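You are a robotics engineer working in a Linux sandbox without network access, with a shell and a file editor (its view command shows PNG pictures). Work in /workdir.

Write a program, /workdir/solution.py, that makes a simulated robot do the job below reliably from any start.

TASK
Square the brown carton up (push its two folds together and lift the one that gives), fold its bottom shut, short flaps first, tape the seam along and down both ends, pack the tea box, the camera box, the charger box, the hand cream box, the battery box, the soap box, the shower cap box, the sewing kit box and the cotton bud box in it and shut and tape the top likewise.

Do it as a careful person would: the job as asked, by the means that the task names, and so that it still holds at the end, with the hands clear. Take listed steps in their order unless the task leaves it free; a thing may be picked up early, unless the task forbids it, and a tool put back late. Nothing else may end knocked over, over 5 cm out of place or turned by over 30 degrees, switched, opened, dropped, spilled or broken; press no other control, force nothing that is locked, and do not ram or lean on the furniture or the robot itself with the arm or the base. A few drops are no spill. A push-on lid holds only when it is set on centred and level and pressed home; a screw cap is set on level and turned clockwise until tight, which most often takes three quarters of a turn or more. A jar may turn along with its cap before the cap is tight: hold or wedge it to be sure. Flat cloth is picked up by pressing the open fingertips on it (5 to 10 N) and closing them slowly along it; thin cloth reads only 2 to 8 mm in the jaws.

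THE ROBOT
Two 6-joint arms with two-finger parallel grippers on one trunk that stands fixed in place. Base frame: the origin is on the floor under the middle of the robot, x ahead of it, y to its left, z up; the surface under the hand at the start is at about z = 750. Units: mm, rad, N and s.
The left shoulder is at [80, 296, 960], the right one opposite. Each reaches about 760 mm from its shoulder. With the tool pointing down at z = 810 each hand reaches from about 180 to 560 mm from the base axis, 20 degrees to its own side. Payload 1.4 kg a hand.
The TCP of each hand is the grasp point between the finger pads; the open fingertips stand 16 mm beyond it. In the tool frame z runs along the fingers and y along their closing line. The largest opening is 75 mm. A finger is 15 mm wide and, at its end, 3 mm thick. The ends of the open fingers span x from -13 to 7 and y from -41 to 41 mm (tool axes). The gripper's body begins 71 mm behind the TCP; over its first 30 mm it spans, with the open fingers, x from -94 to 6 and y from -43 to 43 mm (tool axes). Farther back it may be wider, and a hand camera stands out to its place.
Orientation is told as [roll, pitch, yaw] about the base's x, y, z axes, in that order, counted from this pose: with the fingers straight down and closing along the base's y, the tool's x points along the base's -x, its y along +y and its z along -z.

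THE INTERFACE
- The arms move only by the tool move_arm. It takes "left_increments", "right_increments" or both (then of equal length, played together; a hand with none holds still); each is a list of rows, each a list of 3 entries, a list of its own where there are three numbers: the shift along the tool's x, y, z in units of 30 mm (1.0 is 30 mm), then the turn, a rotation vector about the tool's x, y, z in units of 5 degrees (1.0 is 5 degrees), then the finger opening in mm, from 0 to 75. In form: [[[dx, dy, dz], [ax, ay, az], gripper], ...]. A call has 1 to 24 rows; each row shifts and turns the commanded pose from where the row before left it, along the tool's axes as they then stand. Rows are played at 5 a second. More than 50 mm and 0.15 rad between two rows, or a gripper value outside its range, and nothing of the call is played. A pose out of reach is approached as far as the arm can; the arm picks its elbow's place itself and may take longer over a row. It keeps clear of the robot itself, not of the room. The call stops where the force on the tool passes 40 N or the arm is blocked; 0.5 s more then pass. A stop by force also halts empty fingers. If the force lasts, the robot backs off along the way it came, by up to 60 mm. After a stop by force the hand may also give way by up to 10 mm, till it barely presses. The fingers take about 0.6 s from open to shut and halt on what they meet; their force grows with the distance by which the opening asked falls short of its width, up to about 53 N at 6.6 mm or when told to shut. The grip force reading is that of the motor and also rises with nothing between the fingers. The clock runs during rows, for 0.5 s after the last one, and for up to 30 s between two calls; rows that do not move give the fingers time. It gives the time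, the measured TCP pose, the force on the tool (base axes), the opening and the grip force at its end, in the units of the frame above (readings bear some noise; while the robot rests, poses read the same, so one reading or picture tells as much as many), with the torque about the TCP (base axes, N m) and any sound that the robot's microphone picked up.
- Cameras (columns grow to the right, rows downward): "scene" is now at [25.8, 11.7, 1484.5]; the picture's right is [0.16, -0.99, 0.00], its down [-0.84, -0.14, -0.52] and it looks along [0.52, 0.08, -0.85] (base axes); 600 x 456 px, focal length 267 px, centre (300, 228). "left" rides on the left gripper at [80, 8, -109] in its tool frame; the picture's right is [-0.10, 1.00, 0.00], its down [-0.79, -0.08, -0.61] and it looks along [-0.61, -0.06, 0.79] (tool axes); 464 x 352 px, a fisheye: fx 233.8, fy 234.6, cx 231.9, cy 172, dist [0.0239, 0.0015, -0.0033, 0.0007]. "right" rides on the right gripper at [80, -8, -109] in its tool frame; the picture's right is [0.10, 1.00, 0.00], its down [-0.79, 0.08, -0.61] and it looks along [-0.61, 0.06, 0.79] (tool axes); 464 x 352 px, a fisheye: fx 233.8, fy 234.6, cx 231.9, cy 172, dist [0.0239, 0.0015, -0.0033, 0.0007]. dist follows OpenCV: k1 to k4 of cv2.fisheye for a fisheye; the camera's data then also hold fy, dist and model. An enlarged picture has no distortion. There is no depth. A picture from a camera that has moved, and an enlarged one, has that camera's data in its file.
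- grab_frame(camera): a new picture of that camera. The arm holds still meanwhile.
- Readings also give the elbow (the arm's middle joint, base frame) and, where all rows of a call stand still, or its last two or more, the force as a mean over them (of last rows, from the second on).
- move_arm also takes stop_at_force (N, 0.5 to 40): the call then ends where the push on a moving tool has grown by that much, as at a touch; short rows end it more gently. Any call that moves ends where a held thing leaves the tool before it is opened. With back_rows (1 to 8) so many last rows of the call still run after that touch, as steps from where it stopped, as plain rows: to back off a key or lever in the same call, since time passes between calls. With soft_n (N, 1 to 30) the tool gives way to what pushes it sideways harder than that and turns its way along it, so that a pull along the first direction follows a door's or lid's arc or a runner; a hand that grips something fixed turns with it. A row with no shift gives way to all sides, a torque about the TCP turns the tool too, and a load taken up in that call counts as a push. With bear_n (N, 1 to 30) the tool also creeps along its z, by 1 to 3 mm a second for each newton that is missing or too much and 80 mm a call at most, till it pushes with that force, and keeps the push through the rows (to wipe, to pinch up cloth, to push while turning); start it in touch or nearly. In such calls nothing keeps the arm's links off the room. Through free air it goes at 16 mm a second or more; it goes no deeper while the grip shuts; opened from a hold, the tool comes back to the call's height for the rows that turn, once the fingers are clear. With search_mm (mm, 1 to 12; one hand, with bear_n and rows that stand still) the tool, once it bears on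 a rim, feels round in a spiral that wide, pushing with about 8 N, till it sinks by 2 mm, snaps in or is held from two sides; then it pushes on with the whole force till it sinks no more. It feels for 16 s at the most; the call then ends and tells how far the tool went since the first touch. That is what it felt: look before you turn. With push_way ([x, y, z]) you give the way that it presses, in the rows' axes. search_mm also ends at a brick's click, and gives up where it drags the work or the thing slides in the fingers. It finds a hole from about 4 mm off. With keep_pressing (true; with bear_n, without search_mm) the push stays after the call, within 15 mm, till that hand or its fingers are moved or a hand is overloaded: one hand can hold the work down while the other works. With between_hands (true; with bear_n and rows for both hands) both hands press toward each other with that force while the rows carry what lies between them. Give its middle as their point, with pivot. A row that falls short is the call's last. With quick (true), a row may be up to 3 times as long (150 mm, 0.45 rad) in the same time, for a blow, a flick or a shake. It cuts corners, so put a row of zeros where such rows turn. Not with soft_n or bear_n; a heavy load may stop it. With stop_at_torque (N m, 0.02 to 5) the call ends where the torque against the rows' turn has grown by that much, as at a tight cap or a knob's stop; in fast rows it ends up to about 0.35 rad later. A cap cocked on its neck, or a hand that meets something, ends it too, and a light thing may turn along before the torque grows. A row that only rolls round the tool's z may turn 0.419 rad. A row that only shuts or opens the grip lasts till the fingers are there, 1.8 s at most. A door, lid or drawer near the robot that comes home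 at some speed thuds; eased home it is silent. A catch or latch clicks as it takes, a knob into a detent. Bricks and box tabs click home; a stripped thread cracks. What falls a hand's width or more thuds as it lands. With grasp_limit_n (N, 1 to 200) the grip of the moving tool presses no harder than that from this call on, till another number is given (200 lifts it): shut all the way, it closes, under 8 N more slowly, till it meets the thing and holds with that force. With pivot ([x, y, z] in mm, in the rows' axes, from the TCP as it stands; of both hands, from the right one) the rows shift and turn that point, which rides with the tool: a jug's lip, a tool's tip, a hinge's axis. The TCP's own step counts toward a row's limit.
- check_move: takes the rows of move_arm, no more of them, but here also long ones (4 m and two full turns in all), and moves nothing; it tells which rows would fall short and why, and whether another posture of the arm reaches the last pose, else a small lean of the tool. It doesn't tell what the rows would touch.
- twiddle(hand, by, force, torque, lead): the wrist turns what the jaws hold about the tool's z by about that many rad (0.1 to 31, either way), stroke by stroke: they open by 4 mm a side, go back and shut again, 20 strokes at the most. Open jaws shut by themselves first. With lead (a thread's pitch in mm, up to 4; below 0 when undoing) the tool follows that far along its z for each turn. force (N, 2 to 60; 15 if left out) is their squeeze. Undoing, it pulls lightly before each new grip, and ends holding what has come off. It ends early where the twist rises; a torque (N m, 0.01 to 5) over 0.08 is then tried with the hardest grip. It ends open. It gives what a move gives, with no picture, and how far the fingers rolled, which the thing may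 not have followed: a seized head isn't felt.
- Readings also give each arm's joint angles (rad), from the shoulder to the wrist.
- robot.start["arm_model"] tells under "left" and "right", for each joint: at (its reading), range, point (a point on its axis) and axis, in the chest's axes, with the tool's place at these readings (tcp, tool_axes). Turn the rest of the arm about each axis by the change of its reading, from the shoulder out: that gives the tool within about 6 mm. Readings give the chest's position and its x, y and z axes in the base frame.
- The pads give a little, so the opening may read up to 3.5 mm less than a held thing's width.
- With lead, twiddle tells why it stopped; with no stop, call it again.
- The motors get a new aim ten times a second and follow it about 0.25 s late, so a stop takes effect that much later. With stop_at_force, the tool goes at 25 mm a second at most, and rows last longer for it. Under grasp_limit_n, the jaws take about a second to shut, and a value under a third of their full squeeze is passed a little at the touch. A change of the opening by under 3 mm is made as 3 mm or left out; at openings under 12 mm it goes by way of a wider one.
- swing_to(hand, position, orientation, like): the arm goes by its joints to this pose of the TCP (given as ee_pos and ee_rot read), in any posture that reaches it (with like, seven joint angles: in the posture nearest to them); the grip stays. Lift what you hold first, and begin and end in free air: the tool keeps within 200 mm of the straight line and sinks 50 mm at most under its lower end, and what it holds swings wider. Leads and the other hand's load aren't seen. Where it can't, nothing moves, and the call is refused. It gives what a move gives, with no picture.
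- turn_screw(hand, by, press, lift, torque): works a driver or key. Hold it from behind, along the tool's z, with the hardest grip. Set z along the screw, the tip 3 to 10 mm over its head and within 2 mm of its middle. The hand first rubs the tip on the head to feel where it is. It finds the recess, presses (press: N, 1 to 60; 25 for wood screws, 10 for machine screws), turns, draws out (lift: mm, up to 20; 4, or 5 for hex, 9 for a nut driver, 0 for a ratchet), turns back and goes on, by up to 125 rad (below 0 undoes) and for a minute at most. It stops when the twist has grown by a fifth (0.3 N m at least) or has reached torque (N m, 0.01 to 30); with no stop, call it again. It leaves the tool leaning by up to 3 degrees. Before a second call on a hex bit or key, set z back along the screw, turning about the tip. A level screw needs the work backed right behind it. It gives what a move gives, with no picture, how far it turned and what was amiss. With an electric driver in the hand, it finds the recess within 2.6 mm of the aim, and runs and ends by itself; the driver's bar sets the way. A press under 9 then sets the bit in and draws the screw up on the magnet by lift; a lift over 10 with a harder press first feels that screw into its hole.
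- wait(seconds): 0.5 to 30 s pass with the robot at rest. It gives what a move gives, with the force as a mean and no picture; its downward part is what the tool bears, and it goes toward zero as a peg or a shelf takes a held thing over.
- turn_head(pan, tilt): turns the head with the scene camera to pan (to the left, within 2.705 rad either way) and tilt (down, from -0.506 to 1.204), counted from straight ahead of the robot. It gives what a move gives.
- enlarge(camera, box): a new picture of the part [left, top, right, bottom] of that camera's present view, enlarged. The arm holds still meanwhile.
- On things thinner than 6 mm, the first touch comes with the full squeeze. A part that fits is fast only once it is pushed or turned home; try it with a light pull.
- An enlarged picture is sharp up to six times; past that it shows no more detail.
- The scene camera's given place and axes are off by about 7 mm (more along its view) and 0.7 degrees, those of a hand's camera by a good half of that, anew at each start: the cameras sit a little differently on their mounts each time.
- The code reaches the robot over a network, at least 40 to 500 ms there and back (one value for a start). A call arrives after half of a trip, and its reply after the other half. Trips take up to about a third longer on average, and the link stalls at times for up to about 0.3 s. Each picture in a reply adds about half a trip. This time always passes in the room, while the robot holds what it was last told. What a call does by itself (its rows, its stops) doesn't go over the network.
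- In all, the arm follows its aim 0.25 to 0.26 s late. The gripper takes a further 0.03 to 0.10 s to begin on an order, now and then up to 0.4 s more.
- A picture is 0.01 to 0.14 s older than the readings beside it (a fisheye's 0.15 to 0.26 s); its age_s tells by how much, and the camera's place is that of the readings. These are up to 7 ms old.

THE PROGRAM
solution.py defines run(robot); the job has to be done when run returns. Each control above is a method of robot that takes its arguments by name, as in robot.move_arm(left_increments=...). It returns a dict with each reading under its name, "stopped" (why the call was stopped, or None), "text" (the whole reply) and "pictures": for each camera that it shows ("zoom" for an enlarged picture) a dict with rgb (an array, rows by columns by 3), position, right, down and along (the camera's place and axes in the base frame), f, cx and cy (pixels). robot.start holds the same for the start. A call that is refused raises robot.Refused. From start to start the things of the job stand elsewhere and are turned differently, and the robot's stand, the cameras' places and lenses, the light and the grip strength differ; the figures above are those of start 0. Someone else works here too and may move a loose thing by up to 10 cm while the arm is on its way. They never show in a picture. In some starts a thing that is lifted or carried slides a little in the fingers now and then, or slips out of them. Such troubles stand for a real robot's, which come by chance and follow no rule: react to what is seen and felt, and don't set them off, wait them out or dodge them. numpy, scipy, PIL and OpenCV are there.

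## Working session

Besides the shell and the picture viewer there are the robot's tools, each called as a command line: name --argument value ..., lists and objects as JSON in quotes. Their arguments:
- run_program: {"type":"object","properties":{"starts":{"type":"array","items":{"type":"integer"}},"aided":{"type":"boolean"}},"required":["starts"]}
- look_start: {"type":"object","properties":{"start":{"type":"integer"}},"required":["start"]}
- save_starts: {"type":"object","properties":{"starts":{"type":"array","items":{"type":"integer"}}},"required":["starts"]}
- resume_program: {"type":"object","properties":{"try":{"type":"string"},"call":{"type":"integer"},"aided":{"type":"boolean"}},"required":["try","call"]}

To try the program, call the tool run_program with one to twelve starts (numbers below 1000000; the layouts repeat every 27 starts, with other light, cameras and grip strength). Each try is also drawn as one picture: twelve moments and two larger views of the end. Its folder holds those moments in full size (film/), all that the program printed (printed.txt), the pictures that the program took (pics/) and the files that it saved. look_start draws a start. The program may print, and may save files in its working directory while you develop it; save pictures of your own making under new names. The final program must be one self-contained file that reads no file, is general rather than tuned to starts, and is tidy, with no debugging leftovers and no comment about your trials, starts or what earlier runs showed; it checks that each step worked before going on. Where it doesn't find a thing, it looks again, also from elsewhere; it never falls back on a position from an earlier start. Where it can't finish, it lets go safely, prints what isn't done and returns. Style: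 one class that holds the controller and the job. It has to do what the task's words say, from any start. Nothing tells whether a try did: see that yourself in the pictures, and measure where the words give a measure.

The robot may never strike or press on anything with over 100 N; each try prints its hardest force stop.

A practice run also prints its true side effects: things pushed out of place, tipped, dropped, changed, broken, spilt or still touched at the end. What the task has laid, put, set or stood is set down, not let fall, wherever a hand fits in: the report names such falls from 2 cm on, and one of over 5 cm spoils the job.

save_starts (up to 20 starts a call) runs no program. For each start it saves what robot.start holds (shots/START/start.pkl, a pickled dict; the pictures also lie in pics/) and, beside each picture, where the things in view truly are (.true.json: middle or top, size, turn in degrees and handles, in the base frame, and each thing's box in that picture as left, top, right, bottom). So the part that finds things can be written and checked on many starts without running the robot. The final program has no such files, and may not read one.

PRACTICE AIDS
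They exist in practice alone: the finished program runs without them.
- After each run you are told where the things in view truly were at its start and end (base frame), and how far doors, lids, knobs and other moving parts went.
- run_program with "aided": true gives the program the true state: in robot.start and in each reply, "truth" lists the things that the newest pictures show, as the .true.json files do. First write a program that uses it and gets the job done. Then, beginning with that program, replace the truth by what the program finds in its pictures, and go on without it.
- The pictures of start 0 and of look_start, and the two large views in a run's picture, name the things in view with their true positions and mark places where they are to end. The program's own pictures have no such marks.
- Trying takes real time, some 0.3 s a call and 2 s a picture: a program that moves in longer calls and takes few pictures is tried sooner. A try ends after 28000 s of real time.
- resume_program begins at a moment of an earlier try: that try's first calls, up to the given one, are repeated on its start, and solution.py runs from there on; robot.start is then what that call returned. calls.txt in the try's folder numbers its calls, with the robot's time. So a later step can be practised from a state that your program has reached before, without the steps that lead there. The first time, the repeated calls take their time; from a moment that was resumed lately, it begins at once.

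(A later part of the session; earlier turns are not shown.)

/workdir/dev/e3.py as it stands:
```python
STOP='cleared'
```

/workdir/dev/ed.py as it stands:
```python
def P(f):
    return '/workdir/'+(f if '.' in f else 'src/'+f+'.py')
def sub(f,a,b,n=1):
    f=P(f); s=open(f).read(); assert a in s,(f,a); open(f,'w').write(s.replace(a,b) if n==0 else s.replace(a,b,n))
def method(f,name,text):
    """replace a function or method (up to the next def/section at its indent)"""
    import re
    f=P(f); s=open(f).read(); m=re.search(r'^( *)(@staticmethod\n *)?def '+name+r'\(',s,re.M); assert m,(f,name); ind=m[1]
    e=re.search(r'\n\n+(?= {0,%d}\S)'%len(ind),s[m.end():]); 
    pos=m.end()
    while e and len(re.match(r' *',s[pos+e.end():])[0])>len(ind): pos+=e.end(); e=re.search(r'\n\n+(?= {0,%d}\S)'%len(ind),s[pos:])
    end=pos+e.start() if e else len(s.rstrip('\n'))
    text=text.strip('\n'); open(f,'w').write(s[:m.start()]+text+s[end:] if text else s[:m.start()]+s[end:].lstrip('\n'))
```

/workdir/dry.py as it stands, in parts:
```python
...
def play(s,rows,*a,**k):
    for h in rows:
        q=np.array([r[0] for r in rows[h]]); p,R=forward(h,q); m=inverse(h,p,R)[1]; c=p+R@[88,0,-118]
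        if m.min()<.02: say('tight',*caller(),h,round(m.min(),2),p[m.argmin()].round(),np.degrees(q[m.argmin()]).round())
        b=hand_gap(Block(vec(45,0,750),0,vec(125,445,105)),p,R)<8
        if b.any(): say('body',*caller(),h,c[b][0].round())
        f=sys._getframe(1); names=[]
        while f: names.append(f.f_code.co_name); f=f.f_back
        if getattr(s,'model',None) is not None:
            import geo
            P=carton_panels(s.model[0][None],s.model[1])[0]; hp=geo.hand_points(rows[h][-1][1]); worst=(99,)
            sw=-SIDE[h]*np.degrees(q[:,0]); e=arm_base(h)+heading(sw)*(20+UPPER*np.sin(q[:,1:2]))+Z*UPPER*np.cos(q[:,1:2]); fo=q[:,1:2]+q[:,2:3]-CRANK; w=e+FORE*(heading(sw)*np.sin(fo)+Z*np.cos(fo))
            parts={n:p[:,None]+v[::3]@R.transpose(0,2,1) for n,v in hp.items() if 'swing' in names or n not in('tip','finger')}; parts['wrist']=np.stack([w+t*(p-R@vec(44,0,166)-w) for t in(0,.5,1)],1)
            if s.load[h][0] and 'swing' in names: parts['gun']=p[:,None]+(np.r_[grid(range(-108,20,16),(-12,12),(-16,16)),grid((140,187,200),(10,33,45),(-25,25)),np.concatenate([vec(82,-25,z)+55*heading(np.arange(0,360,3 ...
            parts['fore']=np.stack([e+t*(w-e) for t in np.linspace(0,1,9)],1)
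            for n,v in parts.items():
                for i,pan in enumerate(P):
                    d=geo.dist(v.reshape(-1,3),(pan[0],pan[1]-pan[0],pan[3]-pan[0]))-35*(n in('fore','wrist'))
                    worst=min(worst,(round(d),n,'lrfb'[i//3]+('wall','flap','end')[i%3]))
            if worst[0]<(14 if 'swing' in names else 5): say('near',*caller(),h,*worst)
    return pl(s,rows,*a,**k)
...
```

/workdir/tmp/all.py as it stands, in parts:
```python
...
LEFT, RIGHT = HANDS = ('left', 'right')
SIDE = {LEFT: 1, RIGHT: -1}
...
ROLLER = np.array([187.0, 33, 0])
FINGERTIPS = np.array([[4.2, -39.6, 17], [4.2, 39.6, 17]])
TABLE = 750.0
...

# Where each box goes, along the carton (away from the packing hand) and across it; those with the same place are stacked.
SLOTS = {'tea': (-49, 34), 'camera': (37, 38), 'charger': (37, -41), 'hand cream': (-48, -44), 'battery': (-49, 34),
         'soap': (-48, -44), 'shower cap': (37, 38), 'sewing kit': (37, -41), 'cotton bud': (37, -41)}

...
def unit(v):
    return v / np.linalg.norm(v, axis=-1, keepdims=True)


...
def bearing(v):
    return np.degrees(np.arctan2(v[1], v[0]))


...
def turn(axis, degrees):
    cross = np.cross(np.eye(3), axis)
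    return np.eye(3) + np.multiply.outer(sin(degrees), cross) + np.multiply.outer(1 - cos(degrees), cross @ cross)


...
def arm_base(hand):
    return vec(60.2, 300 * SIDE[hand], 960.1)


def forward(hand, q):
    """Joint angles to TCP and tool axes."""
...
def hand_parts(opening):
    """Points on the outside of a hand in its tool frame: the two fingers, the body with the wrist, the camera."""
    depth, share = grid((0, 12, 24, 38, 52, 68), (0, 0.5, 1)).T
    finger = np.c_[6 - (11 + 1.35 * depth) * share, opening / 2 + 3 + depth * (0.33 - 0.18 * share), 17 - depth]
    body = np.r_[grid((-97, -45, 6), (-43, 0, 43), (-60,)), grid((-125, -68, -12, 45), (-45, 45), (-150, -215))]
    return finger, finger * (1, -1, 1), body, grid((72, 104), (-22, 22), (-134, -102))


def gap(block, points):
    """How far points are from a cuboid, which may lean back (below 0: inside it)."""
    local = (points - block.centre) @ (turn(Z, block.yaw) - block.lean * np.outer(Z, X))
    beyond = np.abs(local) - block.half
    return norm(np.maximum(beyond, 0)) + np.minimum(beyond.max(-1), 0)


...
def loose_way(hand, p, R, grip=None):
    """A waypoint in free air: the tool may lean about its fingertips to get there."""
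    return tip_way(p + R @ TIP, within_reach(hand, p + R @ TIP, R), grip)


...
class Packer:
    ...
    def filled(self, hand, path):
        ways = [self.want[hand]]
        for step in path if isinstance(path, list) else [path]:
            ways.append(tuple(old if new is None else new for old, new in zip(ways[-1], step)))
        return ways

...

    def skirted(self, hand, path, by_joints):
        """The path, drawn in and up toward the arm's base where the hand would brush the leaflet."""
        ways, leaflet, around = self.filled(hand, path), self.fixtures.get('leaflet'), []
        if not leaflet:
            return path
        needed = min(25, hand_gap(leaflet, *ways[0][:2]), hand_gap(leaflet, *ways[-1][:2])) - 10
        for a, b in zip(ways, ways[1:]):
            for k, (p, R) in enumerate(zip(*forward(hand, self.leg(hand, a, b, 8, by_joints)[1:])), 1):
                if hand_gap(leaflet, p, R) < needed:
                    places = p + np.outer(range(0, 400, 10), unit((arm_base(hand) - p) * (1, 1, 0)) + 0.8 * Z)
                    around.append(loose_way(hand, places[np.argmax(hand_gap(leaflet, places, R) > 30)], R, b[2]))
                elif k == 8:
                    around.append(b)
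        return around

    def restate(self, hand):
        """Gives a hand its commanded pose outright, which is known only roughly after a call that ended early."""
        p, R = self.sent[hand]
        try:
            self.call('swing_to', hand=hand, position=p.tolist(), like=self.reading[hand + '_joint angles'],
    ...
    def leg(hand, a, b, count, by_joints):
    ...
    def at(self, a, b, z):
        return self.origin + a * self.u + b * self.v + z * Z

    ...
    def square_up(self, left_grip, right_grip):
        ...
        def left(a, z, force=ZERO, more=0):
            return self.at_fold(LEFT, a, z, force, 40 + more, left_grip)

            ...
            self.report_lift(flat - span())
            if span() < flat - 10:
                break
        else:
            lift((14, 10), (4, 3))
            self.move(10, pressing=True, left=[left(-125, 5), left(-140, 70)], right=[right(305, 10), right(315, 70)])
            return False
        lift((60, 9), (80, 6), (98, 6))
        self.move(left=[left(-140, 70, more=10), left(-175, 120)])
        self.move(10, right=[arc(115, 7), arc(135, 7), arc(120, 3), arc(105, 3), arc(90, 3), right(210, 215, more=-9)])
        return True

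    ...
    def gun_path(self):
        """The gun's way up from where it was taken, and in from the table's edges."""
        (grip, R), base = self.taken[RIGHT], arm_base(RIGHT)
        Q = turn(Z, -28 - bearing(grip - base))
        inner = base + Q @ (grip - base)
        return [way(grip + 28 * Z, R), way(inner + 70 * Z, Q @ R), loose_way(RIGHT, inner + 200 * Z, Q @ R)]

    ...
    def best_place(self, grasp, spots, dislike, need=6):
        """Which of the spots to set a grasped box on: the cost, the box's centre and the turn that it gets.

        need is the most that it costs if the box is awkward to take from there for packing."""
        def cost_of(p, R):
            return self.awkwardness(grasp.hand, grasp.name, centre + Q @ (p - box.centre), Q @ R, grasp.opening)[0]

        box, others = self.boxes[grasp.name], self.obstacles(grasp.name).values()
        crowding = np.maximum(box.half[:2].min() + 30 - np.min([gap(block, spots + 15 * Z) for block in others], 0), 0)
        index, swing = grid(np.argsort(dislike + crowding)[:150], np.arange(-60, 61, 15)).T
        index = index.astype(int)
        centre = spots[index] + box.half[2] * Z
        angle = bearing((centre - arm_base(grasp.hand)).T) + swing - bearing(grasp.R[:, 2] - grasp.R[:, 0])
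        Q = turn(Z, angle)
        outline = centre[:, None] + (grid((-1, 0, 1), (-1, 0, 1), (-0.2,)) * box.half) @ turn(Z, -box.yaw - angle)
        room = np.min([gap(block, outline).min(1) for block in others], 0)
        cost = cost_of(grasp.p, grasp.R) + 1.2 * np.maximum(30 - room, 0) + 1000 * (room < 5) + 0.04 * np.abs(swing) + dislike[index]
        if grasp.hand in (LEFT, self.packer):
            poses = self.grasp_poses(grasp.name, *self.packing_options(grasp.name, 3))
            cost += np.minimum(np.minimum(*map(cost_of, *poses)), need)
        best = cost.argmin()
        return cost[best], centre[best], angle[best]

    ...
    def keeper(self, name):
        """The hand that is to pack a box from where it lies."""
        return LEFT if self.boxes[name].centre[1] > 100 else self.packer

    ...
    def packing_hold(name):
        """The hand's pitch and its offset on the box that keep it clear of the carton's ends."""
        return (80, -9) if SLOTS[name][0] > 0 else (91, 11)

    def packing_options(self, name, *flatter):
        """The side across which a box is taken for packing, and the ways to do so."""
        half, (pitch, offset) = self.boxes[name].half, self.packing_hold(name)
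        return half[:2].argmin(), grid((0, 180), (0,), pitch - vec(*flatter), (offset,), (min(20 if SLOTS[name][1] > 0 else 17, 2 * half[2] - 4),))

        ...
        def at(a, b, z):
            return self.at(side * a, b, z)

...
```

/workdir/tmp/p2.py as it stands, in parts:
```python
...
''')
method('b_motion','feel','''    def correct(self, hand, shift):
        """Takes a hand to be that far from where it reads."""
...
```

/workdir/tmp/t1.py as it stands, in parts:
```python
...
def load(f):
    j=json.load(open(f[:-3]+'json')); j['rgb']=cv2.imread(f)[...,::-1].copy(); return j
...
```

```bash
cd /workdir && python3 - <<'E'
import sys; sys.path.insert(0,'dev')
from ed import *
method('a_head','hand_gap','''
def hand_gap(block, p, R, with_gun=False):
    """How far the open hand is from a cuboid in each of many poses."""
    outline = np.concatenate(hand_parts(75) + (GUN_OUTLINE,) * with_gun)
    return gap(block, p[..., None, :] + outline @ np.swapaxes(R, -1, -2)).min(-1)
''')
sub('a_head',"FINGERTIPS = np.array","GUN_OUTLINE = np.array([(x, y, z) for x, y in ((-108, 0), (45, -68), (120, -68), (202, 30)) for z in (-28, 28)])\nFINGERTIPS = np.array")
method('b_motion','skirted','''
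    def skirted(self, hand, path, by_joints):
        """The path, drawn in and up toward the arm's base where the hand would brush the leaflet."""
        def room(p, R, *_):
            return hand_gap(self.fixtures['leaflet'], p, R, self.load[hand][0] > 0)

        if 'leaflet' not in self.fixtures:
            return path
        ways, around = self.filled(hand, path), []
        needed = np.clip(min(room(*ways[0]), room(*ways[-1])) - 10, 0, 15)
        for a, b in zip(ways, ways[1:]):
            for k, (p, R) in enumerate(zip(*forward(hand, self.leg(hand, a, b, 8, by_joints)[1:])), 1):
                if room(p, R) < needed:
                    places = p + np.outer(range(0, 400, 10), unit((arm_base(hand) - p) * (1, 1, 0)) + 0.8 * Z)
                    around.append(loose_way(hand, places[np.argmax(room(places, R) > 30)], R, b[2]))
                elif k == 8:
                    around.append(b)
        return around
''')
sub('d_job','''        """The gun's way up from where it was taken, and in from the table's edges."""
        (grip, R), base = self.taken[RIGHT], arm_base(RIGHT)
        Q = turn(Z, -28 - bearing(grip - base))
''','''        """The gun's way up from where it was taken, and in from the table's front edge if that is near."""
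        (grip, R), base = self.taken[RIGHT], arm_base(RIGHT)
        Q = turn(Z, min(-28, 1.6 * self.table.yaw) - bearing(grip - base))
''')
E
cat src/a_xgun.py | head -20; cat src/f_pack.py; python3 dry.py 4 2>&1 | cut -c1-170 | grep -v "near fold\|near swivel"
```

```text
def ring(radius, angles):
    """Points on the upper face of the lying gun's roll, from the place on the handle where it is gripped."""
    return vec(82, 25, 24) + radius * heading(angles)


def gun_block(grip, yaw):
    """The space that the lying gun takes up."""
    return Block(grip + turn(Z, yaw) @ vec(46, 18, 0), yaw, vec(154, 63, 30))


def find_gun(view):
    """The grip and yaw of the lying tape gun by its blue hub and handle and its orange roll, and how well they match."""
    def share(mask, places, yaws, points):
        pixels = project(view, places[:, None] + points @ turn(Z, -yaws))
        return (sample(mask, pixels).sum(1)) / (sample(view.clear, pixels).sum(1) + 0.1 * len(points))

    def edge_score(x, reach):
        axes = turn(Z, x[:, 3])

    # ---------------------------------------------------------------- packing

    @staticmethod
    def packing_hold(name):
        """The hand's pitch and its offset on the box that keep it clear of the carton's ends."""
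        return (80, -9) if SLOTS[name][0] > 0 else (91, 11)

    def packing_options(self, name, *flatter):
        """The side across which a box is taken for packing, and the ways to do so."""
        half, (pitch, offset) = self.boxes[name].half, self.packing_hold(name)
        return half[:2].argmin(), grid((0, 180), (0,), pitch - vec(*flatter), (offset,), (min(20 if SLOTS[name][1] > 0 else 17, 2 * half[2] - 4),))

    def packing_grasp(self, name):
        across, options = self.packing_options(name, 0, 4, 8)
        return self.best_of(self.keeper(name), name, across, options, 1.5 * (options[0, 2] - options[:, 2]))

    def way_in(self, grasp, outward=(0, 0)):
        """The path of a grasped box between the long flaps down to its slot, where it leans away from the wall."""
        def at(a, b, z):
            return self.at(side * a, b, z)

        box, (a, b), side = self.boxes[grasp.name], SLOTS[grasp.name], SIDE[grasp.hand]
        level = turn(Z, self.yaw - 90 * side - bearing(grasp.R[:, 2] - grasp.R[:, 0]))
        tilt = self.packing_hold(grasp.name)[0] - np.degrees(np.arctan2(-grasp.R[2, 2], -grasp.R[2, 0]))
        lean = turn(self.u, 14 if b > 0 else -11) @ turn(self.v, side * tilt)
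        edge = np.sign(b) * grasp.width / 2 * self.v
        floor = FLOOR + self.stacks[a, b] + box.half.max() * abs(sin(tilt)) - self.origin[2]
        R = lean @ level @ grasp.R
        slot = at(*(a, b) + np.sign((a, b)) * outward, floor)
        tip = slot - edge + lean @ (level @ (grasp.p - box.centre) + box.half[2] * Z + edge) + R @ TIP
        a, b = (tip - self.origin) @ np.c_[side * self.u, self.v]
        points = at(-170, 0, 140), at(0.7 * a - 42, 0.3 * b, 95 - a / 4), at(a - 4, 0.7 * b, 30), tip + 22 * Z - 0.08 * b * self.v
        return [tip_way(point, within_reach(grasp.hand, point, R, (2, 1, 3), 0.03)) for point in points] + [tip_way(tip, R)]

    def way_to_pack(self, name):
        """The cheaper of packing a box as it lies and of first setting it elsewhere.

        Gives the cost, the grasp, the places to choose from if any, and where it is taken for packing."""
        direct = self.packing_grasp(name)
        plan = direct.cost + 2 * max(direct.cost - 18, 0) + 10 * self.tried[name], direct, None, direct.p
        if plan[0] < 20:
            return plan
        grasp, (spots, dislike) = self.best_grasp(direct.hand, name), self.free_spots(direct.hand, name)
        places = spots, dislike + np.maximum(norm((spots - arm_base(grasp.hand))[:, :2]) - 530, 0), 400
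        cost, centre, _ = self.best_place(grasp, *places)
        cost += 20 + grasp.cost + 10 * self.tried[grasp.hand, name, grasp.width]
        return plan if plan[0] < cost else (cost, grasp, places, centre)

    def next_packing(self, name):
        """The grasp for the next move toward packing a box, with the places for it unless it goes into the carton."""
        best = self.way_to_pack(name)[:3]
        for other, box in self.boxes.items():
            grasp = self.best_grasp(self.keeper(name), other)
            effort = 22 + grasp.cost + 15 * self.tried[grasp.hand, other, grasp.width]
            if other != name and effort < best[0]:
                self.boxes[other] = box._replace(centre=ZERO)
                cost, _, _, needed = self.way_to_pack(name)
                self.boxes[other] = box
                if effort + cost < best[0]:
                    spots, dislike = self.free_spots(grasp.hand, other)
                    places = spots, dislike + sum(0.6 * np.maximum(125 - norm(spots - p), 0) for p in (needed, self.boxes[name].centre))
                    best = min(best, (effort + cost + self.best_place(grasp, *places)[0], grasp, places), key=lambda plan: plan[0])
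        if best[0] > 500:
            raise RuntimeError(f'cannot get at the {name} box')
        return best[1:]

    def see_open(self):
        self.see_standing(self.folds, 3)
        self.fixtures['carton'] = Block(np.r_[self.origin[:2], TABLE], self.yaw, OPEN_CARTON.half)

    def put_in(self, grasp):
        """Sets a lifted box in its slot, or a little beside it if it does not go down there."""
        self.see_open()
        hand, path = grasp.hand, self.way_in(grasp)
        p, R = self.want[hand][:2]
        self.swing(30, **{hand: [loose_way(hand, np.r_[(p + 0.2 * (path[0][0] - p))[:2], 995], R), path[0]]})
        if self.lost(grasp):
            return
        self.move(20, **{hand: path[1]})
        for outward in (0, 0), (9, -6), (10, 7), (16, 0), (0, -14):
            path = self.way_in(grasp, outward)
            self.move(20, **{hand: path[2]})
            self.settle(hand, tolerance=4)
            self.move(12, **{hand: path[3]})
            if norm(self.miss(hand)) < 10:
                self.retrim(hand)
            self.move(8, **{hand: path[4]})
            self.brief()
            if -self.miss(hand)[2] < 11:
                break
        else:
            raise RuntimeError(f'the {grasp.name} box does not go down in the carton')
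        self.forget(hand)
        self.stacks[SLOTS[grasp.name]] += 2 * self.boxes.pop(grasp.name).half[2]
        self.move(**{hand: way(grip=grasp.width + 8)})
        self.move(15, **{hand: path[3:1:-1]})
        self.move(**{hand: path[1::-1]})
        self.swing(**{hand: loose_way(hand, vec(390, 270 * SIDE[hand], 985), R)})
        self.report_packed()

    def pack(self):
        self.limit_grip(12, *HANDS)
        self.find_again()
        self.see_open()
        last = self.packer
        for name in list(self.boxes):
            self.tried.clear()
            for _ in range(10):
                grasp, places = self.next_packing(name)
                if grasp.hand != last:
                    self.rise(last, height=950)
                    last = grasp.hand
                if places:
                    self.shift_box(grasp, *places)
                elif grasp := self.aim(grasp):
                    self.tried[name] += 1
                    if grasp := self.pick(grasp):
                        self.put_in(grasp)
                if name not in self.boxes:
                    break
            else:
                raise RuntimeError(f'cannot pack the {name} box')
        self.limit_grip(200, *HANDS)
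        self.park()
        self.see_open()
LAYOUT right [25, 157] [471.4 -51.5 750. ] -19.992000000000004 [ 151.4 -740.7  780. ] -8.308542602222374
bat:r0 cha:r0 cot:r0 sho:r0 cam:r1 han:r1 soa:r3 sew:r6 ROOM 0 place sewing kit 31
  near lower 2032 right 0 cam bend
  near put 2072 right 0 cam bend
tea:rP12 tea:l16 ROOM 170 park 1120 left lever 5  3 16 of 9 69 [542. 247. 912.] [ 310.  339. 1041.]
ROOM 192 square_up 1311 left wall -4  5 48 of 6 69 [509.  98. 787.] [525. 142. 885.]
ROOM 195 park 1120 left wall 0  0 48 of 9 69 [514. 166. 910.] [ 310.  339. 1041.]
  body stand_up 1340 left [267. 145. 795.]
  body stand_up 1343 left [270. 146. 811.]
  near crease 1420 right 0 cam fflap
ROOM 261 take_gun 1592 right leaflet -11  1 114 of 32 143 [ 203. -707. 1006.] [ 542. -328. 1192.]
ROOM 283 lay_gun_down 1610 right leaflet -11  43 114 of 46 143 [ 297.   79. 1173.] [ 191. -729.  980.]
  lean drag 1224 left [  0. -30.   0.]
tea:l10 tea:l12 cam:r0   lean put_in 2211 right [  6.  12. -42.]
cha:r0 han:r0   lean way_in 2146 right [12. -6.  0.]
bat:r0 soa:r0 sho:r11 sew:r10 cot:r0 ROOM 579 take_gun 1592 right leaflet -10  1 114 of 32 143 [ 202. -707. 1005.] [ 524. -350. 1156.]
ROOM 582 start_tape 1662 right leaflet 5  5 141 of 6 143 [ 544. -292. 1059.] [ 541. -287.  992.]
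ROOM 601 lay_gun_down 1610 right leaflet -9  45 114 of 48 143 [ 335.   52. 1094.] [ 191. -729.  980.]
The carton is packed and taped.
dry ok
```

```bash
cd /workdir && python3 - <<'E'
import sys; sys.path.insert(0,'dev')
from ed import *
sub('d_job',"left(-175, 120)]","left(-195, 200, more=-22)]")
sub('d_job',"1.6 * self.table.yaw","1.75 * self.table.yaw")
E
python3 dry.py 4 2>&1 | cut -c1-170 | grep "ROOM\|tight\|Trouble\|body"; python3 dry.py 1 2>&1 | cut -c1-170 | grep "ROOM\|tight\|Trouble\| body s"; echo "STOP='creased'" > dev/e3.py;  dev/mk.sh tmp/all.py dev/d.py dev/e1.py dev/e3.py
```

```text
bat:r0 cha:r0 cot:r0 sho:r0 cam:r1 han:r1 soa:r3 sew:r6 ROOM 0 place sewing kit 31
tea:rP12 tea:l16 ROOM 170 park 1120 left lever 5  3 16 of 9 69 [542. 247. 912.] [ 310.  339. 1041.]
ROOM 192 square_up 1311 left wall 4  2 48 of 8 69 [509.  98. 787.] [531. 157. 967.]
  body stand_up 1340 left [267. 145. 795.]
  body stand_up 1343 left [270. 146. 811.]
  near fold_short_flaps 1470 right -2 body rflap
  near fold_short_flaps 1471 right -2 body rflap
  near fold_back_flap 1521 right -2 body rflap
  near fold_back_flap 1523 right -1 body rflap
  near swivel 1504 right -1 body fflap
  near fold_front_flap 1556 left 0 body fflap
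  near fold_front_flap 1558 right -1 body fflap
bat:r0 soa:r0 sho:r11 sew:r10 cot:r0 ROOM 579 take_gun 1592 right leaflet -15  4 114 of 32 143 [ 158. -735.  990.] [ 524. -350. 1156.]
ROOM 582 start_tape 1662 right leaflet 5  5 141 of 6 143 [ 544. -292. 1059.] [ 541. -287.  992.]
  body stand_up 1338 left [196.  15. 848.]
  body stand_up 1340 left [248.  26. 795.]
  body stand_up 1343 left [251.  28. 811.]
```

```bash
cd /workdir && cat dev/e3.py && grep -n '\.split()' solution.py && cat src/*.py > tmp/all.py && grep -n "left(-195" src/d_job.py
```

```text
STOP='creased'
6:for _f in "tmp/all.py dev/d.py dev/e1.py dev/e3.py".split():
214:        self.move(left=[left(-140, 70, more=10), left(-195, 200, more=-22)])
```

resume_program --try "158_start4" --call 215 --aided true

```text
start 4: the program ran to its end; ended at 521 s after 67 calls; force stops 1, the hardest at 40 N; side effects: none; picture: runs/159_start4/film.png
truly, at the start (base frame, mm): brown carton middle [325.0, -192.0, 752.0], turned -133.0 degrees; tea box middle [503.0, 205.0, 773.0], turned 114.0 degrees; brown carton inside top [293.0, -162.0, 838.0], turned -133.0 degrees; camera box middle [426.0, 61.0, 772.0], turned 149.0 degrees; charger box middle [469.0, -40.0, 767.0], turned -59.0 degrees; hand cream box middle [606.0, -175.0, 768.0], turned -141.0 degrees; battery box middle [466.0, -313.0, 764.0], turned -17.0 degrees; soap box middle [534.0, 76.0, 762.0], turned -106.0 degrees; shower cap box middle [559.0, -244.0, 762.0], turned -135.0 degrees; sewing kit box middle [600.0, -15.0, 760.0], turned -98.0 degrees; cotton bud box middle [384.0, -407.0, 761.0], turned 65.0 degrees; brown carton back wall middle [210.0, -317.0, 762.0], turned to 178.0 degrees (shut 90.0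, open 0.0); brown carton left wall middle [349.0, -167.0, 759.0], turned to 2.0 degrees (shut 90.0, open 0.0); brown carton front top flap middle [394.0, -256.0, 752.0], turned to 0.0 degrees (shut 90.0, open 0.0); brown carton left top flap middle [415.0, -228.0, 759.0], turned to 0.0 degrees (shut 90.0, open 0.0); brown carton back top flap middle [278.0, -381.0, 762.0], turned to 0.0 degrees (shut 90.0, open 0.0)
truly, at the end (base frame, mm): brown carton middle [367.0, -136.0, 886.0], turned -73.0 degrees; tea box middle [518.0, 243.0, 773.0], turned 174.0 degrees; brown carton inside top [450.0, -111.0, 931.0], turned -73.0 degrees; camera box middle [29.0, -538.0, 772.0], turned 20.0 degrees; charger box middle [-62.0, -621.0, 767.0], turned 68.0 degrees; hand cream box middle [275.0, -544.0, 768.0], turned 71.0 degrees; battery box middle [2.0, -683.0, 764.0], turned -99.0 degrees; soap box middle [342.0, -463.0, 762.0], turned -154.0 degrees; shower cap box middle [115.0, -589.0, 762.0], turned 131.0 degrees; sewing kit box middle [-77.0, -544.0, 760.0], turned 15.0 degrees; cotton bud box middle [207.0, -604.0, 761.0], turned -65.0 degrees; brown carton front bottom flap middle [366.0, -137.0, 980.0], turned to -1.5 degrees (shut 90.0, open 0.0); brown carton right bottom flap middle [485.0, -223.0, 974.0], turned to 20.9 degrees (shut 90.0, open 0.0); brown carton right wall middle [488.0, -238.0, 886.0], turned to 82.7 degrees (shut 90.0, open 0.0); brown carton back bottom flap middle [539.0, -106.0, 980.0], turned to -1.4 degrees (shut 90.0, open 0.0); brown carton right top flap middle [488.0, -238.0, 797.0], turned to -0.0 degrees (shut 90.0, open 0.0)
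truly, parts that move: brown carton back wall turns from 90 (shut) to 0 (open) degrees: 178 at the start, 59.5 to 178 on the way, 97.3 at the end; brown carton left wall turns from 90 (shut) to 0 (open) degrees: 2 at the start, 2 to 120.5 on the way, 82.7 at the end; brown carton front top flap turns from 90 (shut) to 0 (open) degrees: 0 at the start, 0 to 0 on the way, 0 at the end; brown carton left top flap turns from 90 (shut) to 0 (open) degrees: 0 at the start, 0 to 0 on the way, 0 at the end; brown carton back top flap turns from 90 (shut) to 0 (open) degrees: 0 at the start, -0.3 to 0 on the way, -0.3 at the end; brown carton back bottom flap turns from 90 (shut) to 0 (open) degrees: 0 at the start, -1.5 to 0 on the way, -1.4 at the end; brown carton left bottom flap turns from 90 (shut) to 0 (open) degrees: 0 at the start, -2.9 to 23.7 on the way, 20.8 at the end; brown carton front bottom flap turns from 90 (shut) to 0 (open) degrees: 0 at the start, -1.5 to 0.1 on the way, -1.5 at the end
y", line 2278, in <lambda>
  File "tmp/all.py", line 1754, in close
  File "dev/e1.py", line 11, in g
SystemError: stop
```

View /workdir/runs/159_start4/film.png

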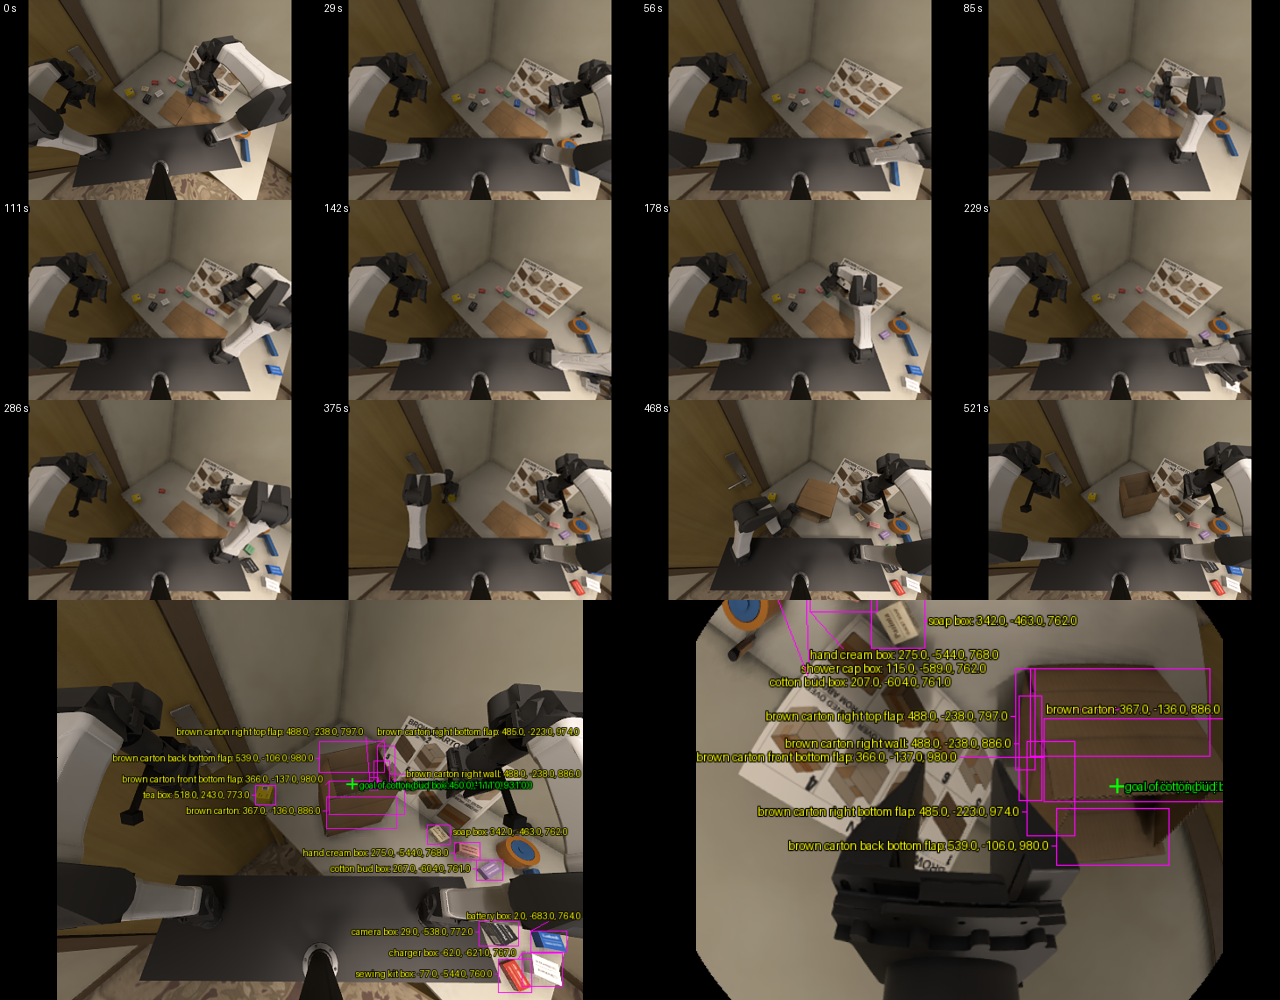

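```bash
cd /workdir && cut -c1-150 runs/159_start4/log.txt | grep -v "^  File\|^    \S*run\|~~~" | head -60; echo "STOP='splayed'" > dev/e3.py
```

```text
218 carton 262 -251 -43 2 L q=0.84 err=[-5.  3.] 0.2 sh0
224 carton 332 -202 -39 2 L q=0.80 err=[-5.  2.] 0.5 sh1
230 carton 411 -156 -27 2 L q=0.83 err=[-4.  2.] 0.7 sh1
235 carton 433 -139 -21 2 L q=0.83 err=[-4.  2.] 0.5 sh1
STOP 240 stopped in row 4 (right hand): the force on the tool passed its limit at 40 N (the readings are from after the
245 lifted 18.6
253 carton 452 -101 -23 70 L q=0.90 err=[-2.  2.] -0.2 sh-0
--ck 253 lying t 460.8
  256 pinched mid=453,-103,832 y-23 phi360 r0 sh70
  258 50 mid=470,-126,910 y5 phi51 r-1 sh86
  262 regrasped mid=470,-129,909 y5 phi51 r0 sh86
266 carton 459 -112 10 90 S q=0.82 err=[-0.  4.] -1.6 sh3
--ck 266 stand t 487.2
274 carton 448 -119 16 83 0 21 0 -2 S q=0.88 err=[-2.  2.] -0.1 sh0 rb21
282 carton 450 -120 17 83 20 21 -2 -1 S q=0.90 err=[-2.  2.] -0.1 sh0 rb21
--ck 282 creased t 520.5
Traceback (most recent call last):
SystemError: stop
```

```bash
cd /workdir && grep "STOP 240" runs/159_start4/log.txt; sed -n 236,246p runs/159_start4/calls.txt; echo "STOP=None" > dev/e3.py
```

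```text
STOP 240 stopped in row 4 (right hand): the force on the tool passed its limit at 40 N (the readings are from after the
236 428.0 s move_arm
237 429.2 s move_arm
238 430.1 s move_arm
239 431.6 s move_arm
240 432.9 s move_arm
241 433.9 s move_arm
242 435.2 s move_arm
243 437.7 s move_arm
244 439.3 s wait
245 441.1 s move_arm
246 445.3 s move_arm
```

resume_program --try "159_start4" --call 282 --aided true

```text
start 4: the program ran to its end; ended at 1256 s after 404 calls; force stops 1, the hardest at 40 N; side effects: none; picture: runs/160_start4/film.png
truly, at the start (base frame, mm): brown carton middle [325.0, -192.0, 752.0], turned -133.0 degrees; tea box middle [503.0, 205.0, 773.0], turned 114.0 degrees; brown carton inside top [293.0, -162.0, 838.0], turned -133.0 degrees; camera box middle [426.0, 61.0, 772.0], turned 149.0 degrees; charger box middle [469.0, -40.0, 767.0], turned -59.0 degrees; hand cream box middle [606.0, -175.0, 768.0], turned -141.0 degrees; battery box middle [466.0, -313.0, 764.0], turned -17.0 degrees; soap box middle [534.0, 76.0, 762.0], turned -106.0 degrees; shower cap box middle [559.0, -244.0, 762.0], turned -135.0 degrees; sewing kit box middle [600.0, -15.0, 760.0], turned -98.0 degrees; cotton bud box middle [384.0, -407.0, 761.0], turned 65.0 degrees; brown carton back wall middle [210.0, -317.0, 762.0], turned to 178.0 degrees (shut 90.0, open 0.0); brown carton left wall middle [349.0, -167.0, 759.0], turned to 2.0 degrees (shut 90.0, open 0.0); brown carton front top flap middle [394.0, -256.0, 752.0], turned to 0.0 degrees (shut 90.0, open 0.0); brown carton left top flap middle [415.0, -228.0, 759.0], turned to 0.0 degrees (shut 90.0, open 0.0); brown carton back top flap middle [278.0, -381.0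, 762.0], turned to 0.0 degrees (shut 90.0, open 0.0)
truly, at the end (base frame, mm): brown carton middle [502.0, -16.0, 802.0], turned -89.0 degrees; tea box middle [441.0, 31.0, 780.0], turned 99.0 degrees; brown carton inside top [415.0, -17.0, 758.0], turned -89.0 degrees; camera box middle [14.0, -511.0, 772.0], turned 1.0 degrees; charger box middle [-63.0, -621.0, 767.0], turned 69.0 degrees; hand cream box middle [275.0, -544.0, 768.0], turned 71.0 degrees; battery box middle [-9.0, -678.0, 764.0], turned -81.0 degrees; soap box middle [342.0, -463.0, 762.0], turned -154.0 degrees; sewing kit box middle [-104.0, -530.0, 760.0], turned 35.0 degrees; cotton bud box middle [161.0, -495.0, 761.0], turned -111.0 degrees; brown carton right top flap middle [418.0, -168.0, 884.0], turned to -37.0 degrees (shut 90.0, open 0.0); brown carton left top flap middle [412.0, 127.0, 884.0], turned to -35.9 degrees (shut 90.0, open 0.0); brown carton right wall middle [417.0, -142.0, 802.0], turned to 87.7 degrees (shut 90.0, open 0.0); carton leaflet middle [548.0, -453.0, 883.0], turned -136.0 degrees; brown carton back top flap middle [329.0, -25.0, 896.0], turned to 1.2 degrees (shut 90.0, open 0.0); brown carton left wall middle [413.0, 101.0, 802.0], turned to 87.7 degrees (shut 90.0, open 0.0)
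truly, parts that move: brown carton back wall turns from 90 (shut) to 0 (open) degrees: 178 at the start, 59.5 to 178 on the way, 92.3 at the end; brown carton left wall turns from 90 (shut) to 0 (open) degrees: 2 at the start, 2 to 120.5 on the way, 87.7 at the end; brown carton front top flap turns from 90 (shut) to 0 (open) degrees: 0 at the start, -0.6 to 0.3 on the way, -0.6 at the end; brown carton left top flap turns from 90 (shut) to 0 (open) degrees: 0 at the start, -39.4 to 1.3 on the way, -35.9 at the end; brown carton back top flap turns from 90 (shut) to 0 (open) degrees: 0 at the start, -0.3 to 1.2 on the way, 1.2 at the end; brown carton left bottom flap turns from 90 (shut) to 0 (open) degrees: 0 at the start, -2.9 to 107.9 on the way, 89.7 at the end; brown carton front bottom flap turns from 90 (shut) to 0 (open) degrees: 0 at the start, -1.5 to 90 on the way, 90 at the end; brown carton back bottom flap turns from 90 (shut) to 0 (open) degrees: 0 at the start, -1.5 to 90.3 on the way, 90 at the end
```

View /workdir/runs/160_start4/film.png

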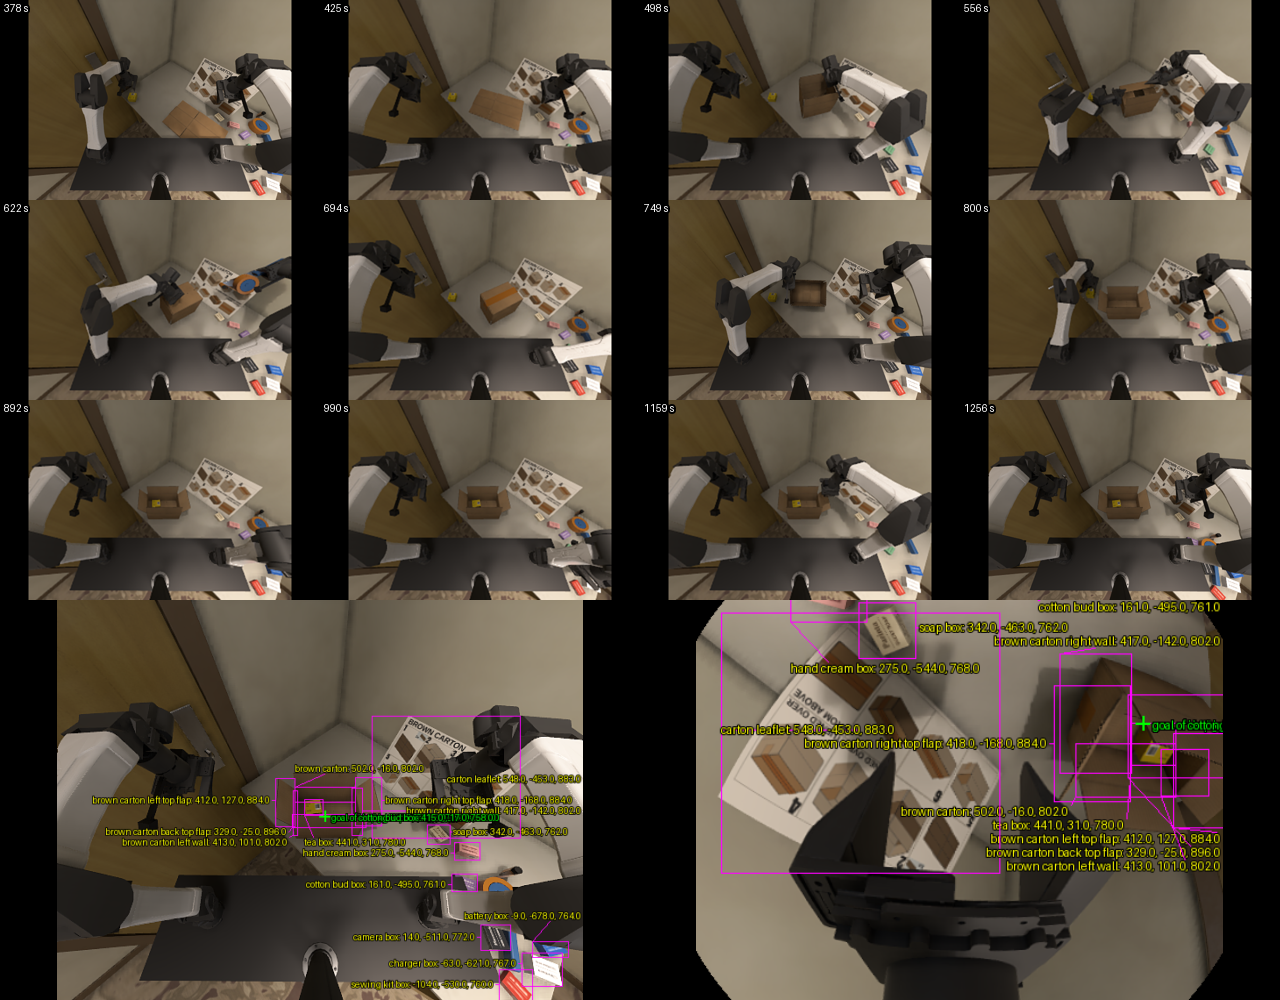

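```bash
cd /workdir && cut -c1-150 runs/160_start4/log.txt | grep -v "^  File\|^    \S*run\|~~~\| carton " | head -120
```

```text
--ck 293 short t 543.3
--ck 319 long t 598.4
322 gun [ 180. -731.] -6 m=0.63 None
ROOM 328 take_gun 1592 right leaflet -12  4 108 of 32 143 [ 164. -731.  991.] [ 540. -339. 1192.]
335 roller [ 2.5  3.  -6.2] m=0.99 seen [163.1  -8.5  28.7]
339 lays ['rip'] rip l tip=[-78.  -4.   6.] err=[-3. -3. -1.] op=52.7 r tip=[134.  -1.  -7.] err=[-0. -1. -1.] op=21.8 
341 roller [ 2.   4.7 -4.2] m=1.00 seen [97.9  0.6 19. ]
342 lays ['rip', 'rip'] rip, rip l tip=[-78.  -3.   6.] err=[-3. -3. -1.] op=52.7 r tip=[37. -2. 19.] err=[ 2. -2. -0.] op=21.8 
347 lays ['rip', 'rip'] rip, rip l tip=[-83.  65.   5.] err=[-3.  1. -5.] op=0.0 r tip=[-24.   0.  18.] err=[ 1.  0. -1.] op=21.8 
348 roller [ 3.3  1.3 -5.6] m=1.00 seen [-22.    0.9  19. ]
349 lays ['rip', 'rip', 'rip'] rip, rip, rip l tip=[-83.  65.   5.] err=[-3.  1. -5.] op=0.0 r tip=[-89.  -1.  17.] err=[-1. -1. -2.] op=21.8 
350 roller [ 4.4  1.5 -8. ] m=0.96 seen [-85.7  -1.9  19. ]
351 lays ['rip'] rip l tip=[-83.  65.   5.] err=[-3.  1. -5.] op=0.0 r tip=[-112.   -1.   19.] err=[-2. -1. -0.] op=21.8 
354 lays ['rip'] rip l tip=[-83.  65.   5.] err=[-3.  1. -5.] op=0.0 r tip=[-138.    0.  -50.] err=[-1.  0.  0.] op=21.8 
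ROOM 358 lay_gun_down 1610 right leaflet -11  41 108 of 47 143 [ 310.   77. 1176.] [ 144. -737.  980.]
369 tape heard True covered 1.00
--ck 369 taped t 700.1
  390 pinched mid=515,-79,841 y-3 phi179 r-1 sh88
  392 50 mid=515,-50,848 y-1 phi231 r-1 sh88 lb90
  396 regrasped mid=518,-51,845 y-2 phi231 r-0 sh88
--ck 402 upright t 765.7
  403 splayed mid=415,-20,803 y1 phi270 r-0 sh88 lb90 lt-39 rt-40
--ck 408 splayed t 777.6
420 tea l grasp c=6 pitch=87 at=[518. 243. 773.] d=[-2.  2. -3.],-1 sc=2.7 true=[-2.  2. -3.],0 tilt=90
    err pick [-1.  1. -5.] op 60.8
l tip=[-41.  27. -66.] err=[-4. -2. -1.] op=60.8 
  in: | tea  -55,33,22 y-1 t90
443 camer r grasp c=0 pitch=80 at=[  18. -540.  772.] d=[10.  3.  0.],0 sc=2.0 true=[-1.  1.  1.],0 tilt=0
r tip=[-31.  32. -28.] err=[-2.  2. 32.] op=50.2 
r tip=[-39.  20. -31.] err=[-0. -5. 29.] op=50.2 
r tip=[-39.  33. -32.] err=[ 0. -4. 28.] op=50.0 
r tip=[-48.  27. -34.] err=[-3. -3. 26.] op=50.0 
r tip=[-31.  14. -40.] err=[-2. -2. 21.] op=49.5 
TROUBLE 474 pack:2231 put_in:2205
Trouble: the camera box does not go down in the carton
500 camer r grasp c=0 pitch=80 at=[  28. -537.  772.] d=[-5.  5.  1.],-1 sc=1.9 true=[-1.  1.  1.],-0 tilt=0
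r tip=[-30.  32. -26.] err=[-1.  2. 34.] op=50.2 
r tip=[-37.  22. -29.] err=[ 1. -3. 31.] op=50.0 
r tip=[-40.  35. -30.] err=[-1. -2. 30.] op=50.0 
r tip=[-47.  28. -35.] err=[-2. -2. 25.] op=50.0 
r tip=[-29.  15. -38.] err=[-0. -1. 21.] op=49.7 
TROUBLE 529 pack:2231 put_in:2205
Trouble: the camera box does not go down in the carton
555 camer r grasp c=0 pitch=80 at=[  23. -532.  772.] d=[-5.  5.  0.],-0 sc=1.9 true=[-0.  1.  1.],0 tilt=0
r tip=[-32.  33. -25.] err=[-4.  0. 35.] op=50.2 
r tip=[-43.  26. -28.] err=[-5. -1. 33.] op=50.0 
r tip=[-38.  38. -29.] err=[-0. -2. 31.] op=50.0 
r tip=[-46.  28. -29.] err=[-1. -5. 31.] op=50.0 
r tip=[-28.  19. -35.] err=[ 0. -0. 25.] op=50.0 
TROUBLE 582 pack:2231 put_in:2205
Trouble: the camera box does not go down in the carton
608 camer r grasp c=1 pitch=85 at=[  19. -527.  772.] d=[-4.  3.  1.],3 sc=1.8 true=[0. 1. 2.],-0 tilt=0
622 camer r grasp c=0 pitch=80 at=[  18. -540.  772.] d=[-1.  2.  1.],0 sc=2.0 true=[-2.  1.  1.],-1 tilt=0
r tip=[-29.  34. -23.] err=[-1.  2. 37.] op=50.0 
r tip=[-36.  25. -25.] err=[ 1. -1. 35.] op=50.0 
r tip=[-40.  35. -25.] err=[-1. -5. 35.] op=49.9 
r tip=[-48.  28. -25.] err=[-4. -4. 35.] op=49.9 
r tip=[-30.  17. -28.] err=[-2. -1. 32.] op=49.9 
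TROUBLE 650 pack:2231 put_in:2205
Trouble: the camera box does not go down in the carton
666 gun [ 197. -734.] -4 m=0.83 err=[3. 2.] 1 tilt=0
679 gun [  36. -565.] -20 m=0.83 err=[2. 5.] 1 tilt=0
Not done: packing the boxes, shutting and taping the top.
```

```bash
cd /workdir && python3 - <<'E'
import sys; sys.path.insert(0,'dev')
from ed import *
sub('a_head','''# Where each box goes, along the carton (away from the packing hand) and across it; those with the same place are stacked.
SLOTS = {'tea': (-49, 34), 'camera': (37, 38), 'charger': (37, -41), 'hand cream': (-48, -44), 'battery': (-49, 34),
         'soap': (-48, -44), 'shower cap': (37, 38), 'sewing kit': (37, -41), 'cotton bud': (37, -41)}''',
'''# Where each box goes, along the carton and across it; those with the same place are stacked.
SLOTS = {'tea': (-43, 34), 'camera': (43, 38), 'charger': (43, -41), 'hand cream': (-42, -44), 'battery': (-43, 34),
         'soap': (-42, -44), 'shower cap': (43, 38), 'sewing kit': (43, -41), 'cotton bud': (43, -41)}''')
sub('f_pack','def packing_hold(name):','def packing_hold(hand, name):')
sub('f_pack','if SLOTS[name][0] > 0 else','if SIDE[hand] * SLOTS[name][0] > 0 else')
sub('f_pack','def packing_options(self, name, *flatter):','def packing_options(self, hand, name, *flatter):')
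sub('f_pack','self.packing_hold(name)','self.packing_hold(hand, name)')
sub('f_pack','self.packing_options(name, 0, 4, 8)','self.packing_options(self.keeper(name), name, 0, 4, 8)')
sub('f_pack','self.packing_hold(grasp.name)[0]','self.packing_hold(grasp.hand, grasp.name)[0]')
sub('f_pack','slot = at(*(a, b) + np.sign((a, b)) * outward, floor)','slot = self.at(*(a - 6 * side, b) + np.sign((a, b)) * outward, floor)')
sub('e_boxes','self.packing_options(grasp.name, 3)','self.packing_options(grasp.hand, grasp.name, 3)')
E
grep -n "SLOTS" dev/d.py; cat src/*.py > tmp/all.py
```

```text
(no output)
```

resume_program --try "160_start4" --call 408 --aided true

```text
start 4: the program ran to its end; ended at 1469 s after 369 calls; force stops 0; side effects: none; picture: runs/161_start4/film.png
truly, at the start (base frame, mm): brown carton middle [325.0, -192.0, 752.0], turned -133.0 degrees; tea box middle [503.0, 205.0, 773.0], turned 114.0 degrees; brown carton inside top [293.0, -162.0, 838.0], turned -133.0 degrees; camera box middle [426.0, 61.0, 772.0], turned 149.0 degrees; charger box middle [469.0, -40.0, 767.0], turned -59.0 degrees; hand cream box middle [606.0, -175.0, 768.0], turned -141.0 degrees; battery box middle [466.0, -313.0, 764.0], turned -17.0 degrees; soap box middle [534.0, 76.0, 762.0], turned -106.0 degrees; shower cap box middle [559.0, -244.0, 762.0], turned -135.0 degrees; sewing kit box middle [600.0, -15.0, 760.0], turned -98.0 degrees; cotton bud box middle [384.0, -407.0, 761.0], turned 65.0 degrees; brown carton back wall middle [210.0, -317.0, 762.0], turned to 178.0 degrees (shut 90.0, open 0.0); brown carton left wall middle [349.0, -167.0, 759.0], turned to 2.0 degrees (shut 90.0, open 0.0); brown carton front top flap middle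 [394.0, -256.0, 752.0], turned to 0.0 degrees (shut 90.0, open 0.0); brown carton left top flap middle [415.0, -228.0, 759.0], turned to 0.0 degrees (shut 90.0, open 0.0); brown carton back top flap middle [278.0, -381.0, 762.0], turned to 0.0 degrees (shut 90.0, open 0.0)
truly, at the end (base frame, mm): brown carton middle [534.0, -107.0, 802.0], turned -61.0 degrees; brown carton back top flap middle [424.0, -176.0, 853.0], turned to 89.9 degrees (shut 90.0, open 0.0); brown carton back wall middle [386.0, -197.0, 802.0], turned to 92.2 degrees (shut 90.0, open 0.0); brown carton right top flap middle [497.0, -221.0, 849.0], turned to 90.0 degrees (shut 90.0, open 0.0); brown carton right wall middle [520.0, -258.0, 802.0], turned to 87.8 degrees (shut 90.0, open 0.0); carton leaflet middle [548.0, -453.0, 883.0], turned -136.0 degrees; brown carton front top flap middle [497.0, -128.0, 853.0], turned to 90.3 degrees (shut 90.0, open 0.0); brown carton left top flap middle [423.0, -83.0, 849.0], turned to 90.0 degrees (shut 90.0, open 0.0); brown carton left wall middle [400.0, -46.0, 802.0], turned to 87.8 degrees (shut 90.0, open 0.0); blue tape gun middle [90.0, -568.0, 779.0], turned -21.0 degrees
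truly, parts that move: brown carton back wall turns from 90 (shut) to 0 (open) degrees: 178 at the start, 92 to 178 on the way, 92.2 at the end; brown carton left wall turns from 90 (shut) to 0 (open) degrees: 2 at the start, 2 to 88.6 on the way, 87.8 at the end; brown carton front top flap turns from 90 (shut) to 0 (open) degrees: 0 at the start, -0.6 to 90.3 on the way, 90.3 at the end; brown carton left top flap turns from 90 (shut) to 0 (open) degrees: 0 at the start, -39.3 to 101.2 on the way, 90 at the end; brown carton back top flap turns from 90 (shut) to 0 (open) degrees: 0 at the start, -9.5 to 89.9 on the way, 89.9 at the end; brown carton front bottom flap turns from 90 (shut) to 0 (open) degrees: -1.5 at the start, -1.5 to 90 on the way, 90 at the end; brown carton right bottom flap turns from 90 (shut) to 0 (open) degrees: 20.9 at the start, 20.8 to 128.4 on the way, 89.7 at the end; brown carton right wall turns from 90 (shut) to 0 (open) degrees: 82.7 at the start, 82.7 to 88.6 on the way, 87.8 at the end
```

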